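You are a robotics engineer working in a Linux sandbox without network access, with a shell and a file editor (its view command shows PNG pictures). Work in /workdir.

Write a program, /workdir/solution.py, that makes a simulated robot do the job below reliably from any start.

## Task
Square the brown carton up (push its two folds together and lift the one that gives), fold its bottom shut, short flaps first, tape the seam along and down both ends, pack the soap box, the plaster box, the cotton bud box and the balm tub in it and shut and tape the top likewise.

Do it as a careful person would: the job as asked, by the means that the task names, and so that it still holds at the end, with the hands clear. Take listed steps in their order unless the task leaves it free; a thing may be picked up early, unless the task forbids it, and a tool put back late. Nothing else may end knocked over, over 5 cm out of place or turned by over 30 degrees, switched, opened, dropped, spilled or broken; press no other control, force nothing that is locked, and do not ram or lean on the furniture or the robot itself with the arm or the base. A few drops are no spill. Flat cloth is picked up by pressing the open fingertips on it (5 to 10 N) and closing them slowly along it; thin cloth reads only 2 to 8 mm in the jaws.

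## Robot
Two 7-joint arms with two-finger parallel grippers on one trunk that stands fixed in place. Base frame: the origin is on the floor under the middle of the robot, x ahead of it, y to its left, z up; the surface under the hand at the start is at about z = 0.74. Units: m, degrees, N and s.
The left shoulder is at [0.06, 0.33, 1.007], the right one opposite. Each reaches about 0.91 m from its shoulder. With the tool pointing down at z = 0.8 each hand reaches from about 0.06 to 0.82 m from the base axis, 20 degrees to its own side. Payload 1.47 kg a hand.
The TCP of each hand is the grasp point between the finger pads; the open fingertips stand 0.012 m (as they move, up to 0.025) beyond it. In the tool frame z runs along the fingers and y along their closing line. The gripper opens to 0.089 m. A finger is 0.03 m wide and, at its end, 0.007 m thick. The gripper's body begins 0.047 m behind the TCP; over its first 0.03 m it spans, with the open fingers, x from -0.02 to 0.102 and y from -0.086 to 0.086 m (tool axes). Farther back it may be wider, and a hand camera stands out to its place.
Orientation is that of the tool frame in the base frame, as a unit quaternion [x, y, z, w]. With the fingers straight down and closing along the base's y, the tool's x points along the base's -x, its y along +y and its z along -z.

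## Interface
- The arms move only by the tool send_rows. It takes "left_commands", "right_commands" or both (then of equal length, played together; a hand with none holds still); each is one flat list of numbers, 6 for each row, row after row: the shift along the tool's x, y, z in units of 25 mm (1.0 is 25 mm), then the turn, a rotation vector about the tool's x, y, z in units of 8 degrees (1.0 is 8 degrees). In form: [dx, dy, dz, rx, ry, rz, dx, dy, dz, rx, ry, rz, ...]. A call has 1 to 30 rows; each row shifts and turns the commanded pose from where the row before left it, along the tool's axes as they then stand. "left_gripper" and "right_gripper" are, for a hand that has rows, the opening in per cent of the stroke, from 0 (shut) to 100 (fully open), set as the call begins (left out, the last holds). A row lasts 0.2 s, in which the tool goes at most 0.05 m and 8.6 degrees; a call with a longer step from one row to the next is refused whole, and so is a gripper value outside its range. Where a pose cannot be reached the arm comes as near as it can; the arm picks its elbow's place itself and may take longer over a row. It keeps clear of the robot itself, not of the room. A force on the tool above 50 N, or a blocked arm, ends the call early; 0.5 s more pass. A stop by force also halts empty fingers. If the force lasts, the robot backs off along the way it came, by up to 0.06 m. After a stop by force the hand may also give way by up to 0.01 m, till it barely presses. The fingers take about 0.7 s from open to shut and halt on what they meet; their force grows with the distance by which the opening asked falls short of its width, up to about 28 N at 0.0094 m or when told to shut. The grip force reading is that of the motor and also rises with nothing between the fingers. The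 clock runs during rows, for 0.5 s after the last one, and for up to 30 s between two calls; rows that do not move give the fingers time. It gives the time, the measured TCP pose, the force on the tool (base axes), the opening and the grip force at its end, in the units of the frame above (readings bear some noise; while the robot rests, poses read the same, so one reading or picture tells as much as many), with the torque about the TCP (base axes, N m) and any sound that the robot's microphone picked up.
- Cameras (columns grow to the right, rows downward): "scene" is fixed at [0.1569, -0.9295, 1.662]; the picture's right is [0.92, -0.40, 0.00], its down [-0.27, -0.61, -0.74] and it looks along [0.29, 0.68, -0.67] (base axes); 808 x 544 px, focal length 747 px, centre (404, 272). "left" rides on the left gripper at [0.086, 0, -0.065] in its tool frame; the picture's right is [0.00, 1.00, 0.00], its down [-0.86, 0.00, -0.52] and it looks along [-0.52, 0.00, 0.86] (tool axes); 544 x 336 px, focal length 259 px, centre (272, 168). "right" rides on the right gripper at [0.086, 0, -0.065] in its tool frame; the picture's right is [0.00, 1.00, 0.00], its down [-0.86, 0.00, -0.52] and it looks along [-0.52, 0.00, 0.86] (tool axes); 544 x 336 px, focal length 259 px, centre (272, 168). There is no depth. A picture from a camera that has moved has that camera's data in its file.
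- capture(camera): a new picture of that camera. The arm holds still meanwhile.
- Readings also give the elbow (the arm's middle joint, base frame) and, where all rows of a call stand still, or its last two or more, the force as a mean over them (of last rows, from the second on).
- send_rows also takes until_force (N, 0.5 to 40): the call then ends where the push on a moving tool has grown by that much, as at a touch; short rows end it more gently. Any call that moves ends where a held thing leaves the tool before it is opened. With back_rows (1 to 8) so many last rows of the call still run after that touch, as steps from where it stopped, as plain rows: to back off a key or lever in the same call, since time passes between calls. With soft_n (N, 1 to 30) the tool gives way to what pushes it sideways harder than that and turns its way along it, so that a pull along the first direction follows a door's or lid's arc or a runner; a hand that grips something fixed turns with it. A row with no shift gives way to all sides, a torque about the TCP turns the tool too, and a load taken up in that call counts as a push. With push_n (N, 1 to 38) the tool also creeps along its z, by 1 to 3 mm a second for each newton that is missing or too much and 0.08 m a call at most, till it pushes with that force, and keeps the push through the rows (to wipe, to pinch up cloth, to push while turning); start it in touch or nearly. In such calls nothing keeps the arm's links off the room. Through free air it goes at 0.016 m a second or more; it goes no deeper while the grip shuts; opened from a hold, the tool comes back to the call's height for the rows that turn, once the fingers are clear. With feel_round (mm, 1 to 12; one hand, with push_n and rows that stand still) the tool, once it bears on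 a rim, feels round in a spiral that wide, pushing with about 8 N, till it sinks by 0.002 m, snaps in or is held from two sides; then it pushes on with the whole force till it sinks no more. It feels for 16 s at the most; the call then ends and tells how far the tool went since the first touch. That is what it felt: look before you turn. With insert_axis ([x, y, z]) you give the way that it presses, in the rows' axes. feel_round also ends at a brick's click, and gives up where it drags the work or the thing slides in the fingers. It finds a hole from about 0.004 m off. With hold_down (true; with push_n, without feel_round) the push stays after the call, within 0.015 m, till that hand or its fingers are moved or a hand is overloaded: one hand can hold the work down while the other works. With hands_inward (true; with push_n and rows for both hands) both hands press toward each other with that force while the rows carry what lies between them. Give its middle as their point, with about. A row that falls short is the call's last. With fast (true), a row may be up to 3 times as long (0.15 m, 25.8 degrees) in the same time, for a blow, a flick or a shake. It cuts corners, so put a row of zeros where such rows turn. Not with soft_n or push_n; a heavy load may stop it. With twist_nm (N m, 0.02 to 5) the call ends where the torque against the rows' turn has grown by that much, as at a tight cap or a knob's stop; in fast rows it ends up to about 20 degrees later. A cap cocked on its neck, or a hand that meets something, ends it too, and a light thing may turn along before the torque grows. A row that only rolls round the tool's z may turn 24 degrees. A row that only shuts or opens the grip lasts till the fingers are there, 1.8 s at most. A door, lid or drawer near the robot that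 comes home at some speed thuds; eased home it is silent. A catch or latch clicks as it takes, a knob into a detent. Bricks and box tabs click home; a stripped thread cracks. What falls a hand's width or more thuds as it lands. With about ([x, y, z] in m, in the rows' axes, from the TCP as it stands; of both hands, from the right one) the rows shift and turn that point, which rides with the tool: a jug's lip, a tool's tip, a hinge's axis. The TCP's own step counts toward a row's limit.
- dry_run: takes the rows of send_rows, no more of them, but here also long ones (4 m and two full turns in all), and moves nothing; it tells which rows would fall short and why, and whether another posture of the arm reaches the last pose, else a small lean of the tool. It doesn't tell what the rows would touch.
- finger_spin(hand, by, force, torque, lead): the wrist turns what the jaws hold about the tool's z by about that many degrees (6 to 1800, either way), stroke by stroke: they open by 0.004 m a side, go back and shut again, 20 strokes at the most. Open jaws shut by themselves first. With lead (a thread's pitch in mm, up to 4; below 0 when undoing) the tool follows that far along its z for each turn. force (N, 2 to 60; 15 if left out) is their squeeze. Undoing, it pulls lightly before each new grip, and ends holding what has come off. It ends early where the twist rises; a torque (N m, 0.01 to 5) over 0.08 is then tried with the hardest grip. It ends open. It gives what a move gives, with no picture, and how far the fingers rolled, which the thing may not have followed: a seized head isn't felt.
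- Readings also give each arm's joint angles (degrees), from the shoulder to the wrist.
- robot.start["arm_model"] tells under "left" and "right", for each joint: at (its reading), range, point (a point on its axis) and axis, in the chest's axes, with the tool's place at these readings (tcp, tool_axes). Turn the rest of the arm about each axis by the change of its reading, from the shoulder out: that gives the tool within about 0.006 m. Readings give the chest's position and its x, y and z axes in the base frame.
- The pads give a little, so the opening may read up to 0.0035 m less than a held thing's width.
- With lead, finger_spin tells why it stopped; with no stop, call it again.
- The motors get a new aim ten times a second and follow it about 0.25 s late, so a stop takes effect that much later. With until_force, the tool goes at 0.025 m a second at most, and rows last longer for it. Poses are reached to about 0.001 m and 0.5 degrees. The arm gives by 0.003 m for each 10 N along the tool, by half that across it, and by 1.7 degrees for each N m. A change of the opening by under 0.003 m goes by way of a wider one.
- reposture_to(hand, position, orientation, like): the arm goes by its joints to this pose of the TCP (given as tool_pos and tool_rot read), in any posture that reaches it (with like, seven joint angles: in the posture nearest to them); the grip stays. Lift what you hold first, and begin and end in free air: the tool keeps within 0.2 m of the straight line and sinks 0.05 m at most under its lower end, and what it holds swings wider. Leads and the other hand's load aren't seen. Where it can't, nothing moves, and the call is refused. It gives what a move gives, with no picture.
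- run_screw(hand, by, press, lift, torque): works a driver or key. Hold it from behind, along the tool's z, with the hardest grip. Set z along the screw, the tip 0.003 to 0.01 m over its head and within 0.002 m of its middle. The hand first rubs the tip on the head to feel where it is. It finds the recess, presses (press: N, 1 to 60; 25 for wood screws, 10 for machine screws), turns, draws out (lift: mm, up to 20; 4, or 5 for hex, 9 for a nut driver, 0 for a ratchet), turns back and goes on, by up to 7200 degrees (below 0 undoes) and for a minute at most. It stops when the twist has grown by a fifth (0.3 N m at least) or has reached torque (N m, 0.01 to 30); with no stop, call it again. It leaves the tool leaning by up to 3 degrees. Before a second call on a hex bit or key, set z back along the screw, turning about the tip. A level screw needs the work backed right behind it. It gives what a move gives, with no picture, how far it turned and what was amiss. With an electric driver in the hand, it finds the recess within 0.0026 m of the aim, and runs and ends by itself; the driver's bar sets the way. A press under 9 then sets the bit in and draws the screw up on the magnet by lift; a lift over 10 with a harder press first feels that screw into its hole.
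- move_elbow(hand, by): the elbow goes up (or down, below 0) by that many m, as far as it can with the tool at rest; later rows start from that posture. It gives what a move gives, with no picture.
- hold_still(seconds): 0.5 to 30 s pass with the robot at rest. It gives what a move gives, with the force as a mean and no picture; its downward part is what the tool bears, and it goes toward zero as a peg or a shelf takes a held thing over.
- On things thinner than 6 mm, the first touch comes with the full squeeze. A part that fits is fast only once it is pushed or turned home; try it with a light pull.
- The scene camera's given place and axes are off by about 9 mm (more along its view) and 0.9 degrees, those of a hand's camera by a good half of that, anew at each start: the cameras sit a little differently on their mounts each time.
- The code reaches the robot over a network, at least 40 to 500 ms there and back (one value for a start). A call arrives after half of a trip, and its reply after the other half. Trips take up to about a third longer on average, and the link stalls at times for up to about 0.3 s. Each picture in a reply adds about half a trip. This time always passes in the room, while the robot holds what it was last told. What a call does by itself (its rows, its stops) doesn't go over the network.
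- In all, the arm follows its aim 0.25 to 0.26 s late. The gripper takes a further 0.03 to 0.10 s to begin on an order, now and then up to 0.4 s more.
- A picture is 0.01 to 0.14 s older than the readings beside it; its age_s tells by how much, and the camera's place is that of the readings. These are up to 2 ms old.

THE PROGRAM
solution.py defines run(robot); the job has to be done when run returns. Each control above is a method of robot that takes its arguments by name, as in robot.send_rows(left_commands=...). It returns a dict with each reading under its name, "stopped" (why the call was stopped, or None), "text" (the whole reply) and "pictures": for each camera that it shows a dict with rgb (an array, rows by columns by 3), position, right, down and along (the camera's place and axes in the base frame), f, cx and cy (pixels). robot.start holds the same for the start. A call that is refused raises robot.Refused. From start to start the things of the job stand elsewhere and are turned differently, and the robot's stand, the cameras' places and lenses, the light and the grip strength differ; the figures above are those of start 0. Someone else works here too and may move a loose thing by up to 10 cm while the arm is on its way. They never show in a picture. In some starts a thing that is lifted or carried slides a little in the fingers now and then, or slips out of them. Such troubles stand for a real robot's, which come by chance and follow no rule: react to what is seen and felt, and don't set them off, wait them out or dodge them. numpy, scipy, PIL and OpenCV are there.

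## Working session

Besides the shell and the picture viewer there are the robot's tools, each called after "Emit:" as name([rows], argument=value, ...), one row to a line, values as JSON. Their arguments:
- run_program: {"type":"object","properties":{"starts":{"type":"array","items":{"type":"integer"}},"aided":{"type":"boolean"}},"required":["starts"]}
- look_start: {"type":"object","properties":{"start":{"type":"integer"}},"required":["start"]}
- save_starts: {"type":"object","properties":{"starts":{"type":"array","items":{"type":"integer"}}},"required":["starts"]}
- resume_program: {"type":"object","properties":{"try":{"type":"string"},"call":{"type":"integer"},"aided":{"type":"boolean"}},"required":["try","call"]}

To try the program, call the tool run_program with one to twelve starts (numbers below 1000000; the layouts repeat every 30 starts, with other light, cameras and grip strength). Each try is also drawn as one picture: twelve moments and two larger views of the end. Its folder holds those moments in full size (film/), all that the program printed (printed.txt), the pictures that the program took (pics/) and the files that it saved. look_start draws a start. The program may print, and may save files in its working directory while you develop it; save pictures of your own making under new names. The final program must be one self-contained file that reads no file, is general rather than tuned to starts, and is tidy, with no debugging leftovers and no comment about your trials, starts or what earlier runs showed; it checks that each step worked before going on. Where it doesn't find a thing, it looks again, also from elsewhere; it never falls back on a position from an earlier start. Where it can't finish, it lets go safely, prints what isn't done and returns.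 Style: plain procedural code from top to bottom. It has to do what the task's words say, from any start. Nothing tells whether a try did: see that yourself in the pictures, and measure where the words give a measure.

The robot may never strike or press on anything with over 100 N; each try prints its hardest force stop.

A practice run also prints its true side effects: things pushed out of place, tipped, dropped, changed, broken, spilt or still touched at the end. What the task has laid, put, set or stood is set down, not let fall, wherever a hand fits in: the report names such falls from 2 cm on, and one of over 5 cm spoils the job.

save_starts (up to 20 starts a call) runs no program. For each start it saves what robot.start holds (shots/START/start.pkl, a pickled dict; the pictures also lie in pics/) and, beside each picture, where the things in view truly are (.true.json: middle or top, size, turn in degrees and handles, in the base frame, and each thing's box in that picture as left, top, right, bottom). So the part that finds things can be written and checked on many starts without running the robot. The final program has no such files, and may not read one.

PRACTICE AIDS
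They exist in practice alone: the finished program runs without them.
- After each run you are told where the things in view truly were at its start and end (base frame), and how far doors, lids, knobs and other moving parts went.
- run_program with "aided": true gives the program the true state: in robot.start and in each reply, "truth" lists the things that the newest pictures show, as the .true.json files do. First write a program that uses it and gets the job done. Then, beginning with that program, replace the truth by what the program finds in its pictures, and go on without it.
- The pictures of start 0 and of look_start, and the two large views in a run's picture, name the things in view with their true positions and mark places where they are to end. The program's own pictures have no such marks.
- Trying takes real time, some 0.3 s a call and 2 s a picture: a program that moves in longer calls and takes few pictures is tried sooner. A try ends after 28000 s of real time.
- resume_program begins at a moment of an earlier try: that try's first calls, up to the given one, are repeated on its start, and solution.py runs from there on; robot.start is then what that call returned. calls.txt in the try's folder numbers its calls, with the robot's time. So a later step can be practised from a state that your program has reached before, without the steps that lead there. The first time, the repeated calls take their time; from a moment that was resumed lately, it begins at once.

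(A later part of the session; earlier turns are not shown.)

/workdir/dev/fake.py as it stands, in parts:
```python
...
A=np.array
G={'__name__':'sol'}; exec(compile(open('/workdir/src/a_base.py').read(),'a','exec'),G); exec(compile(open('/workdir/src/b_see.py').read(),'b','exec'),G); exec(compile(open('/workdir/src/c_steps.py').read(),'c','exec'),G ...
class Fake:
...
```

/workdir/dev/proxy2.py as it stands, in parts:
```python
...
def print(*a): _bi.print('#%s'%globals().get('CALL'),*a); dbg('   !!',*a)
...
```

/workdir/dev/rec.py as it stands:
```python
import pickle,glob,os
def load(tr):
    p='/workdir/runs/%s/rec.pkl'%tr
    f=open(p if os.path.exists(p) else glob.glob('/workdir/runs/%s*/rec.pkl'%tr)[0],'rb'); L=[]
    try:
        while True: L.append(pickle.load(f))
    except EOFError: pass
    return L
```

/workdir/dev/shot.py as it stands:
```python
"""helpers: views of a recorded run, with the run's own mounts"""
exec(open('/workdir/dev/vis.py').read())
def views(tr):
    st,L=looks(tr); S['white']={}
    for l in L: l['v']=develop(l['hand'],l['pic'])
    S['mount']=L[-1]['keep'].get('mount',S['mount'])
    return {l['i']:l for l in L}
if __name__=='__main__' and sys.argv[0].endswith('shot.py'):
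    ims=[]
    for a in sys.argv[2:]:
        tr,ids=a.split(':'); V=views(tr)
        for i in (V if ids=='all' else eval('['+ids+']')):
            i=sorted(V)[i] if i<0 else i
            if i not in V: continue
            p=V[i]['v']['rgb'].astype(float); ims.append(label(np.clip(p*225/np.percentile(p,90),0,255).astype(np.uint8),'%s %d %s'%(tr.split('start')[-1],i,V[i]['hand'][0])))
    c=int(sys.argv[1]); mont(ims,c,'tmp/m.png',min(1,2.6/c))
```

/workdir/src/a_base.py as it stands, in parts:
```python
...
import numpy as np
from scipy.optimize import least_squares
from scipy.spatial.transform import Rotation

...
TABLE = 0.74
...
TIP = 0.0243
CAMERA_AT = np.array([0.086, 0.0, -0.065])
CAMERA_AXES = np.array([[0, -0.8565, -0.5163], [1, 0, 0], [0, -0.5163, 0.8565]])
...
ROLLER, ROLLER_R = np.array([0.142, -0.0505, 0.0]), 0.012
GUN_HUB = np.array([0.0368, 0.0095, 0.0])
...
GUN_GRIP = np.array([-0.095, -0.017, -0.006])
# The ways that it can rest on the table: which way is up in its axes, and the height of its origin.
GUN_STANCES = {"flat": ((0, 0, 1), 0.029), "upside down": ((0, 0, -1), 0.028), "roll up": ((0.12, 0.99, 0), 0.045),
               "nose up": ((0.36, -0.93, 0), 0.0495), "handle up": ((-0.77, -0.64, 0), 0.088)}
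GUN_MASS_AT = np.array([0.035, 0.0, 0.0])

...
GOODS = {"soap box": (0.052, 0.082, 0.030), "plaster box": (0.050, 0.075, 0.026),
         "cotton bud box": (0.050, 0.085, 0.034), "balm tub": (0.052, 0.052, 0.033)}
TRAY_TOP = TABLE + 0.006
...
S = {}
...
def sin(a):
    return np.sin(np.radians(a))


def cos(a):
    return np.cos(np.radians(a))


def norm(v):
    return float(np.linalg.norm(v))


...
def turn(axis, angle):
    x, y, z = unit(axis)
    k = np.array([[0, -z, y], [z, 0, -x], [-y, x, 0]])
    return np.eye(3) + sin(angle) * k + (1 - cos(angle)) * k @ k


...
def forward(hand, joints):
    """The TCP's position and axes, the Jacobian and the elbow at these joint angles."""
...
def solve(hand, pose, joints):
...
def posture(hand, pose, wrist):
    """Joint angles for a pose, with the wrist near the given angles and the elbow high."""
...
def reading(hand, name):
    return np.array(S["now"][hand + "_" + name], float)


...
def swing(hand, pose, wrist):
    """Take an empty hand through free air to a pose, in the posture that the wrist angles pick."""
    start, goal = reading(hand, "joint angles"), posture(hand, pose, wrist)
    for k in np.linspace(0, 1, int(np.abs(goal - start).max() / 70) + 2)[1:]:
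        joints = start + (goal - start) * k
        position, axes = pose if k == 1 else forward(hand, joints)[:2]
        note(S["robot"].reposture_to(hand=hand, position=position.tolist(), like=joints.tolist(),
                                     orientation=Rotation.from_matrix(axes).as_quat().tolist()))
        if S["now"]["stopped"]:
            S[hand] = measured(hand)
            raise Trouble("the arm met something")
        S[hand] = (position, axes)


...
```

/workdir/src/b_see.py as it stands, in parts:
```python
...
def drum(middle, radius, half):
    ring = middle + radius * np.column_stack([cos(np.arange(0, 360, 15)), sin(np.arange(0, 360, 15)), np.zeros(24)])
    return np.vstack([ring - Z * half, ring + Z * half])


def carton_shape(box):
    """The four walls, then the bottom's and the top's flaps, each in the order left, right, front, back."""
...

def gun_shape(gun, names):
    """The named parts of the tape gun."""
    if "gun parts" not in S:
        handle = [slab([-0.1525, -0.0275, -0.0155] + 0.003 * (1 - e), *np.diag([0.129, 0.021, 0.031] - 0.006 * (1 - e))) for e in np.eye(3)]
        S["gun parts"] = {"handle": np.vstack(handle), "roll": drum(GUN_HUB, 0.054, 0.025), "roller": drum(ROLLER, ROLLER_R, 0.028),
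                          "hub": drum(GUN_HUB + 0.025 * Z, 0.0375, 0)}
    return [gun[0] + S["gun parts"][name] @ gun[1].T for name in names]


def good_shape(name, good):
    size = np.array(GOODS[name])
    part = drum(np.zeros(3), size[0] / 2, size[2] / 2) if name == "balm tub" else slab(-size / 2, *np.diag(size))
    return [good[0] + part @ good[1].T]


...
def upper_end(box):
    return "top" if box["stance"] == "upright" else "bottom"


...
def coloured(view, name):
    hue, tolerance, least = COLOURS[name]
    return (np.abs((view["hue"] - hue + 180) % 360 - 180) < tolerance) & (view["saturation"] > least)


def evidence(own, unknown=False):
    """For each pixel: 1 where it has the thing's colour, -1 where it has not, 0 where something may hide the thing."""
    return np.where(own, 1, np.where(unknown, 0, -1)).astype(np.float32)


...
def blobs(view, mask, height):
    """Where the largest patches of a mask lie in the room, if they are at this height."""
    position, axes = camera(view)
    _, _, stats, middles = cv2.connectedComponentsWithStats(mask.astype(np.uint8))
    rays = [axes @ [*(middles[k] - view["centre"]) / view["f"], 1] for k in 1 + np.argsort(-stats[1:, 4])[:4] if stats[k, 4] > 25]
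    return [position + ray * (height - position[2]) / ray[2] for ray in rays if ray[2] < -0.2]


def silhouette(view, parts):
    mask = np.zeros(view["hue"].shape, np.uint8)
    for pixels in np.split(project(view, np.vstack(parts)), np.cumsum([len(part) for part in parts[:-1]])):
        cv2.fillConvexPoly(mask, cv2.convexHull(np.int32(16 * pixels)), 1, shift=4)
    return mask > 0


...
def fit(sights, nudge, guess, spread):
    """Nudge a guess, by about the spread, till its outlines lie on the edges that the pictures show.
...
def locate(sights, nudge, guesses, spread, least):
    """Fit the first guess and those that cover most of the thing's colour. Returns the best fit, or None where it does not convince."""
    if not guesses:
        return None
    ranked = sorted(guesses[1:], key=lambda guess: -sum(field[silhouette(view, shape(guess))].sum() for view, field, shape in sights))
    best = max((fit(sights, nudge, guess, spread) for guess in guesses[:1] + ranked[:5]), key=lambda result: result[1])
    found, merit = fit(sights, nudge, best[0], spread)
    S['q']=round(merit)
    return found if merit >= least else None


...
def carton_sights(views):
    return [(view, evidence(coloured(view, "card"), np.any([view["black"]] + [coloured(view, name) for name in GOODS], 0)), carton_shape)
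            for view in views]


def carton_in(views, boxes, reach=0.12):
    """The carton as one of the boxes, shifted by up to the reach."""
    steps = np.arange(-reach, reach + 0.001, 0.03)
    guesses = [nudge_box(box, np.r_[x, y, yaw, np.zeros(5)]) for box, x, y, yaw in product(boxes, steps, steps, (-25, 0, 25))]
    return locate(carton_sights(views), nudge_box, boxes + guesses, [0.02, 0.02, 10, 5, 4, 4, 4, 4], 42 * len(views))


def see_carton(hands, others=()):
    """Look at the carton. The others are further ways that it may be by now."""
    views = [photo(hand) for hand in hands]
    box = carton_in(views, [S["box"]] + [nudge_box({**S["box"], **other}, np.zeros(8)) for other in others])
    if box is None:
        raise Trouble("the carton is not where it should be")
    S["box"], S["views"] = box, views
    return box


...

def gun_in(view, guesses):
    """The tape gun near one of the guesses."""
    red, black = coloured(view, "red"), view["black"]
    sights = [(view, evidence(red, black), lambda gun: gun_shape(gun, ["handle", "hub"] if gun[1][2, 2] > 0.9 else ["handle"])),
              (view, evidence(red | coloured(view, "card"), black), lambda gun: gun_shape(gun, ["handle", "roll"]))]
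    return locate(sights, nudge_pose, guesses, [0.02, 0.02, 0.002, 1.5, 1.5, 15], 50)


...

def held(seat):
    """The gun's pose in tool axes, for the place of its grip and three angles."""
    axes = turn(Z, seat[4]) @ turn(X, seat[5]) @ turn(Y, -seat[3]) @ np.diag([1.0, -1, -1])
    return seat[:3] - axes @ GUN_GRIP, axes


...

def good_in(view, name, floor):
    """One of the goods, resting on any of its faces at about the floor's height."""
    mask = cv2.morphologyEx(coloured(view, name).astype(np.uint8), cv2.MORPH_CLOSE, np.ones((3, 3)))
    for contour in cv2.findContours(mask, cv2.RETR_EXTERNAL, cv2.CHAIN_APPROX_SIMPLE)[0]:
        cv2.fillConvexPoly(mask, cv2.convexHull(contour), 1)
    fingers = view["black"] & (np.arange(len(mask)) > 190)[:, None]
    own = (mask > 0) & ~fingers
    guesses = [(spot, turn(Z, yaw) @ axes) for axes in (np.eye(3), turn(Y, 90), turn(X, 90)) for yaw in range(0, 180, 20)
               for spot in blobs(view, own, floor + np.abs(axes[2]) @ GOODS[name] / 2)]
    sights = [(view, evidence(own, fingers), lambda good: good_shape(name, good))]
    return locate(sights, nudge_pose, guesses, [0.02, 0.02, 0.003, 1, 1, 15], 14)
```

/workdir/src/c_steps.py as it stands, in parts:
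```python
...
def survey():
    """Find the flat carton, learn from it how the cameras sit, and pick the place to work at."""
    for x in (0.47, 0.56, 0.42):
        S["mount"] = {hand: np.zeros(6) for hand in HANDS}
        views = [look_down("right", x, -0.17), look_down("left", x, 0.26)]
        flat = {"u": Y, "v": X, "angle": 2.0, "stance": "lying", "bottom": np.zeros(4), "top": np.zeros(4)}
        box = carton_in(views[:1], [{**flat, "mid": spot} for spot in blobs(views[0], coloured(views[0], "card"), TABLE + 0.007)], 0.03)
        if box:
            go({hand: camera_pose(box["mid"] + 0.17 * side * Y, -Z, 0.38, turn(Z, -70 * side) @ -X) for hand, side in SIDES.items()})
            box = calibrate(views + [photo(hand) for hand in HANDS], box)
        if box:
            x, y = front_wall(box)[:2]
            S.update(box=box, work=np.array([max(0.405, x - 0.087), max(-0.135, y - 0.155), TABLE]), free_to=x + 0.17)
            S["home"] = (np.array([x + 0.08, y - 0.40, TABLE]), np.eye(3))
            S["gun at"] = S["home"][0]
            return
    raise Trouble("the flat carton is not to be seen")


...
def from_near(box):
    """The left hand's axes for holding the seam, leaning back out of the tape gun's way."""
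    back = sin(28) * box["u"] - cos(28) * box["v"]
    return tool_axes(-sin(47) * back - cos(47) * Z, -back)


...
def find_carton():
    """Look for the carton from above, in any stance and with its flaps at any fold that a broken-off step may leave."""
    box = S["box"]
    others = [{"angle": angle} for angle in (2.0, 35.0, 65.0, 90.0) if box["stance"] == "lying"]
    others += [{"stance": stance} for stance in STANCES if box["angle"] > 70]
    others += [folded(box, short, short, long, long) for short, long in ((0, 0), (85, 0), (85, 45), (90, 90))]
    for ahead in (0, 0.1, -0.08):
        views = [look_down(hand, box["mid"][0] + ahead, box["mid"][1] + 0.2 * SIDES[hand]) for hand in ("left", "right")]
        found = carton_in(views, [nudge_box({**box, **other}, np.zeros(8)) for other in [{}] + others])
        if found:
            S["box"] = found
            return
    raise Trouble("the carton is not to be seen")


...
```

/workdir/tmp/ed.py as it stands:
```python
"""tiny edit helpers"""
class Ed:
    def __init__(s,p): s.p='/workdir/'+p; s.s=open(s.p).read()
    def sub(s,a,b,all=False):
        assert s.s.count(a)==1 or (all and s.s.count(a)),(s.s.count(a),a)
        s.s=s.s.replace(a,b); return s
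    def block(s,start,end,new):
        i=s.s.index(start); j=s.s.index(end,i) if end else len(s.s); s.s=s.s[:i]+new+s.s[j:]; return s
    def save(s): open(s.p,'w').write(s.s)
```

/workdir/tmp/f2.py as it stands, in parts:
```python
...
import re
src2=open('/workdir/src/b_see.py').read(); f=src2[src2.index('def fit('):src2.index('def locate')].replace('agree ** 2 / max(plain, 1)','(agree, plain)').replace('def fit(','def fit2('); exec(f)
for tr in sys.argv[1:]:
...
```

View /workdir/tmp/m.png

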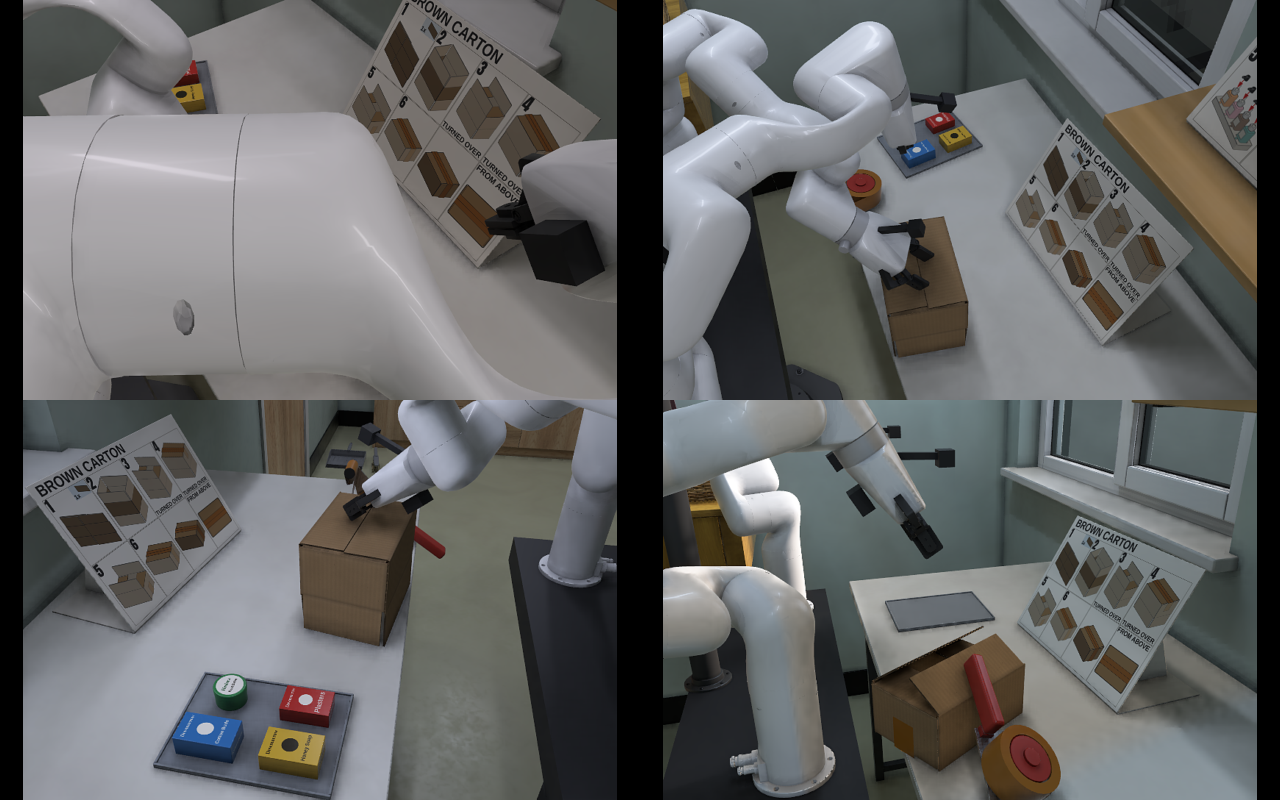

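```bash
cd /workdir; cp -r src old/src_054
cat > tmp/e1.py <<'E'
import sys; sys.path.insert(0,'/workdir/tmp')
from ed import Ed
Ed('src/a_base.py').sub('''    start, goal = reading(hand, "joint angles"), posture(hand, pose, wrist)
    for k in np.linspace(0, 1, int(np.abs(goal - start).max() / 70) + 2)[1:]:
        joints = start + (goal - start) * k
        position, axes = pose if k == 1 else forward(hand, joints)[:2]
''','''    start, goal = reading(hand, "joint angles"), posture(hand, pose, wrist)
    lowest = min(S[hand][0][2], pose[0][2])
    for k in np.linspace(0, 1, int(np.abs(goal - start).max() / 70) + 2)[1:]:
        joints = start + (goal - start) * k
        position, axes = pose if k == 1 else forward(hand, joints)[:2]
        position = np.maximum(position, [-1, -1, lowest])
        joints = solve(hand, (position, axes), joints)
''').save()
Ed('src/c_steps.py').sub("-sin(47) * back - cos(47) * Z","-sin(55) * back - cos(55) * Z").save()
Ed('src/b_see.py').sub('''    best = max((fit(sights, nudge, guess, spread) for guess in guesses[:1] + ranked[:5]), key=lambda result: result[1])
    found, merit = fit(sights, nudge, best[0], spread)
''','''    fits = [fit(sights, nudge, guess, spread) for guess in guesses[:1] + ranked[:5]]
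    best = np.argmax([merit * (1.15 if k == 0 else 1) for k, (_, merit) in enumerate(fits)])
    found, merit = fit(sights, nudge, fits[best][0], spread)
''').sub('''"""Fit the first guess and those that cover most of the thing's colour. Returns the best fit, or None where it does not convince."""''',
'''"""Fit the first guess, which is favoured, and those that cover most of the thing's colour. Returns the best fit, or None where it does not convince."""''').sub(
'def carton_in(views, boxes, reach=0.12):','def carton_in(views, boxes, least, reach=0.12):').sub('42 * len(views))','least * len(views))').sub(
'for other in others])\n    if box is None','for other in others], 27)\n    if box is None').save()
Ed('src/c_steps.py').sub("TABLE + 0.007)], 0.03)","TABLE + 0.007)], 42, 0.03)").sub("for other in [{}] + others])","for other in [{}] + others], 45)").save()
E
python tmp/e1.py; cat > tmp/f4.py <<'E'
exec(open('/workdir/dev/shot.py').read().split("if __name__")[0])
from rec import load
import re
for tr in sys.argv[1:]:
    V=views(tr); L=load(tr); o=[]
    for i,l in V.items():
        if l['hand']=='right' and any(f[0]=='fold_short_flaps' for f in L[i][3]):
            box=L[i][4]['box']; vs=[V[i-1]['v'],l['v']]; e=upper_end(box)
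            q=[fit(carton_sights(vs),nudge_box,{**box,e:np.array([a,b,0,0.])},[0.02, 0.02, 10, 5, 4, 4, 4, 4])[1] for a,b in((86,86),(10,86),(86,10),(0,0))]
            o.append('%s:%s'%('up' if box[e][0]<40 else 'dn','/'.join('%.2f'%(x/q[0]) for x in q[1:])))
    print(tr,' '.join(o))
E
python tmp/f4.py 054_start{27,34,66,68,77,84,85}
```

```text
054_start27 up:0.96/0.98/1.17 dn:0.95/0.93/0.90 up:1.04/0.98/1.18 dn:0.95/0.94/0.91
054_start34 up:0.97/1.00/1.14 dn:0.96/0.94/0.89 up:1.13/1.10/1.26 dn:0.94/0.95/0.90
054_start66 up:0.95/0.98/1.18 dn:0.95/0.94/0.91 up:0.97/0.96/1.19 dn:0.92/0.94/0.90
054_start68 up:0.93/1.04/1.14 dn:0.92/0.97/0.90 up:1.01/0.96/1.15 dn:1.06/0.94/0.92 dn:0.89/0.94/0.92
054_start77 up:0.95/1.02/1.11 dn:0.93/0.93/0.87 up:1.03/1.06/1.18 dn:0.94/0.91/0.86
054_start84 up:1.00/0.96/1.12 dn:0.91/0.96/0.92 up:1.03/1.00/1.10 dn:0.94/0.97/0.92
054_start85 up:0.93/1.04/1.16 dn:0.96/1.02/0.97 dn:0.93/0.87/0.86 up:1.21/1.05/1.19 dn:0.93/0.98/0.95
```

```bash
cd /workdir; cat > tmp/e2.py <<'E'
import sys; sys.path.insert(0,'/workdir/tmp')
from ed import Ed
e=Ed('src/a_base.py')
e.block('# The ways that it can rest on the table','GUN_MASS_AT','GUN_HALF = 0.029\n')
e.sub('from scipy.optimize import least_squares\n','')
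e.sub('''CAMERA_AT = ''','''WRIST = 0.27
CAMERA_AT = ''')
e.save()
e=Ed('src/b_see.py')
e.sub('(1.15 if k == 0','(1.08 if k == 0')
e.sub('''"roller": drum(ROLLER, ROLLER_R, 0.028),
                          "hub": drum(GUN_HUB + 0.025 * Z, 0.0375, 0)}''','''"roller": drum(ROLLER, ROLLER_R, 0.028)}''')
e.sub('def gun_shape(gun, names):','def gun_shape(gun, names=("handle", "roll", "roller")):')
e.sub('ranked[:5]]','ranked[:8]]')
e.block('def gun_in(','def held(','''def resting(view, mask, shape, anchor, tilts, floor):
    """Poses of a thing at each tilt and any heading, with its lowest point on the floor and its anchor on a patch of the mask."""
    poses = []
    for axes in tilts:
        height = floor - np.vstack(shape((0, axes)))[:, 2].min() + axes[2] @ anchor
        for spot, yaw in product(blobs(view, mask, height), range(0, 360, 20)):
            poses.append((spot - turn(Z, yaw) @ axes @ anchor, turn(Z, yaw) @ axes))
    return poses


def leeway(views):
    """How far a fit may move a thing. Only several views tell its height and tilt."""
    return [0.02, 0.02, 0.0025, 1.2, 1.2, 15] if len(views) == 1 else [0.02, 0.02, 0.015, 15, 15, 15]


def gun_in(views, guesses):
    """The tape gun near one of the guesses."""
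    sights = []
    for view in views:
        red, card, carton = coloured(view, "red"), coloured(view, "card"), silhouette(view, carton_shape(S["box"]))
        sights += [(view, evidence(red, view["black"]), lambda gun: gun_shape(gun, ["handle"])),
                   (view, evidence(red | card & ~carton, view["black"] | card), lambda gun: gun_shape(gun, ["handle", "roll"]))]
    return locate(sights, nudge_pose, guesses, leeway(views), 35 * len(views))


def gun_guesses(view, tilts, floor=TABLE):
    return resting(view, coloured(view, "red"), gun_shape, GUN_GRIP, tilts, floor)


''')
e.block('def good_in(','ZZZZ','') if False else None
s=e.s if hasattr(e,'s') else None
e.save()
t=open('src/b_see.py').read()
t=t[:t.index('def good_in(')]+'''def good_evidence(view, name):
    mask = cv2.morphologyEx(coloured(view, name).astype(np.uint8), cv2.MORPH_CLOSE, np.ones((3, 3)))
    for contour in cv2.findContours(mask, cv2.RETR_EXTERNAL, cv2.CHAIN_APPROX_SIMPLE)[0]:
        cv2.fillConvexPoly(mask, cv2.convexHull(contour), 1)
    fingers = view["black"] & (np.arange(len(mask)) > 190)[:, None]
    return evidence((mask > 0) & ~fingers, fingers)


def good_in(views, name, floor=TRAY_TOP):
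    """One of the goods, resting on any of its faces at about the floor's height."""
    sights = [(view, good_evidence(view, name), lambda good: good_shape(name, good)) for view in views]
    guesses = resting(views[0], sights[0][1] > 0, sights[0][2], np.zeros(3), (np.eye(3), turn(Y, 90), turn(X, 90)), floor)
    return locate(sights, nudge_pose, [good for good in guesses if good[1][1].sum() > 0], leeway(views), 14 * len(views))


'''
open('src/b_see.py','w').write(t)
E
cat tmp/ed.py; python tmp/e2.py; cat > tmp/f5.py <<'E'
exec(open('/workdir/dev/shot.py').read().split("if __name__")[0])
from rec import load
import time
for tr in sys.argv[1:]:
    V=views(tr); L=load(tr); o=[]; o2=[]
    for i,l in V.items():
        n=[f[0] for f in L[i][3]]; S['box']=L[i][4].get('box'); T=l['truth'] if isinstance(l['truth'],dict) else {t['name']:t for t in l['truth']}
        if n[-1] in('lift_gun','return_gun') or 'find_gun' in n:
            g=gun_in([l['v']],gun_guesses(l['v'],[np.eye(3)])); t=T.get('red tape gun')
            o.append('%s:%s'%(n[-1][:2],'None q%d'%S['q'] if g is None else 'nt' if not t else '%.0f,%.0f y%.1f q%d'%(*(1e3*(g[0]-t['centre']))[:2],np.degrees(np.arctan2(g[1][1,0],g[1][0,0]))-t['yaw'],S['q'])))
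        if n[-1]=='take_good' and len(o2)<4:
            for nm in GOODS:
                if nm in T and norm(np.array(T[nm]['centre'])-L[i-1][2]['left_tool_pos'])<.1:
                    g=good_in([l['v']],nm); t=T[nm]; o2.append('None' if g is None else '%.0f,%.0f y%.0f q%d'%(*(1e3*(g[0]-t['centre']))[:2],(np.degrees(np.arctan2(g[1][1,0],g[1][0,0]))-t['yaw']+90)%180-90,S['q']))
    print(tr,' | '.join(o),'\n    ',' | '.join(o2))
E
python tmp/f5.py 054_start{27,34,66,68,77,84,85}
```

```text
"""tiny edit helpers"""
class Ed:
    def __init__(s,p): s.p='/workdir/'+p; s.s=open(s.p).read()
    def sub(s,a,b,all=False):
        assert s.s.count(a)==1 or (all and s.s.count(a)),(s.s.count(a),a)
        s.s=s.s.replace(a,b); return s
    def block(s,start,end,new):
        i=s.s.index(start); j=s.s.index(end,i) if end else len(s.s); s.s=s.s[:i]+new+s.s[j:]; return s
    def save(s): open(s.p,'w').write(s.s)
054_start27 lo:nt | li:1,-2 y-0.1 q196 | re:2,-2 y-0.5 q194 | lo:nt | li:2,-2 y-0.6 q198 | re:1,-2 y0.0 q186 
     1,-1 y0 q81 | 1,-1 y-0 q71 | 1,-1 y0 q75 | 1,-1 y-0 q79
054_start34 lo:nt | li:-1,-0 y0.4 q204 | re:0,0 y-0.4 q184 | lo:nt | li:-0,-0 y-0.4 q193 | re:-1,-0 y0.4 q176 
     -0,1 y0 q85 | 1,1 y0 q77 | 1,1 y0 q92 | -1,1 y-86 q64
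054_start66 lo:nt | li:-1,-2 y0.5 q206 | re:-1,-2 y-0.2 q196 | lo:nt | li:-1,-3 y-0.2 q205 | re:-1,-2 y0.2 q176 
     0,0 y0 q82 | 2,0 y0 q71 | 1,0 y0 q87 | -1,0 y90 q60
054_start68 lo:nt | li:1,-1 y0.3 q175 | re:2,-2 y-0.1 q176 | lo:nt | li:-174,-29 y179.9 q132 
     -0,1 y0 q81 | 2,1 y0 q73 | 1,2 y0 q88 | -0,2 y90 q55
054_start77 lo:nt | li:2,3 y-0.3 q213 | re:4,3 y0.1 q190 | lo:nt | li:3,3 y0.2 q208 | re:3,3 y0.2 q194 
     4,-1 y-0 q87 | 5,-1 y-0 q81 | 4,-1 y-0 q92 | 2,-1 y89 q62
054_start84 lo:nt | li:0,0 y-0.3 q209 | re:2,-0 y-0.1 q206 | lo:nt | li:0,-0 y-0.1 q223 | re:-172,-45 y-180.4 q157 
     2,1 y-0 q82 | 3,2 y0 q80 | 3,2 y0 q87 | 3,2 y-0 q77
054_start85 lo:nt | li:2,-2 y-0.0 q203 | re:4,-1 y-0.3 q204 | lo:nt | li:2,-2 y-0.3 q199 | re:3,-2 y-0.3 q208 
     4,-0 y0 q88 | 4,0 y0 q89 | 4,-0 y0 q87 | 4,-1 y0 q98
```

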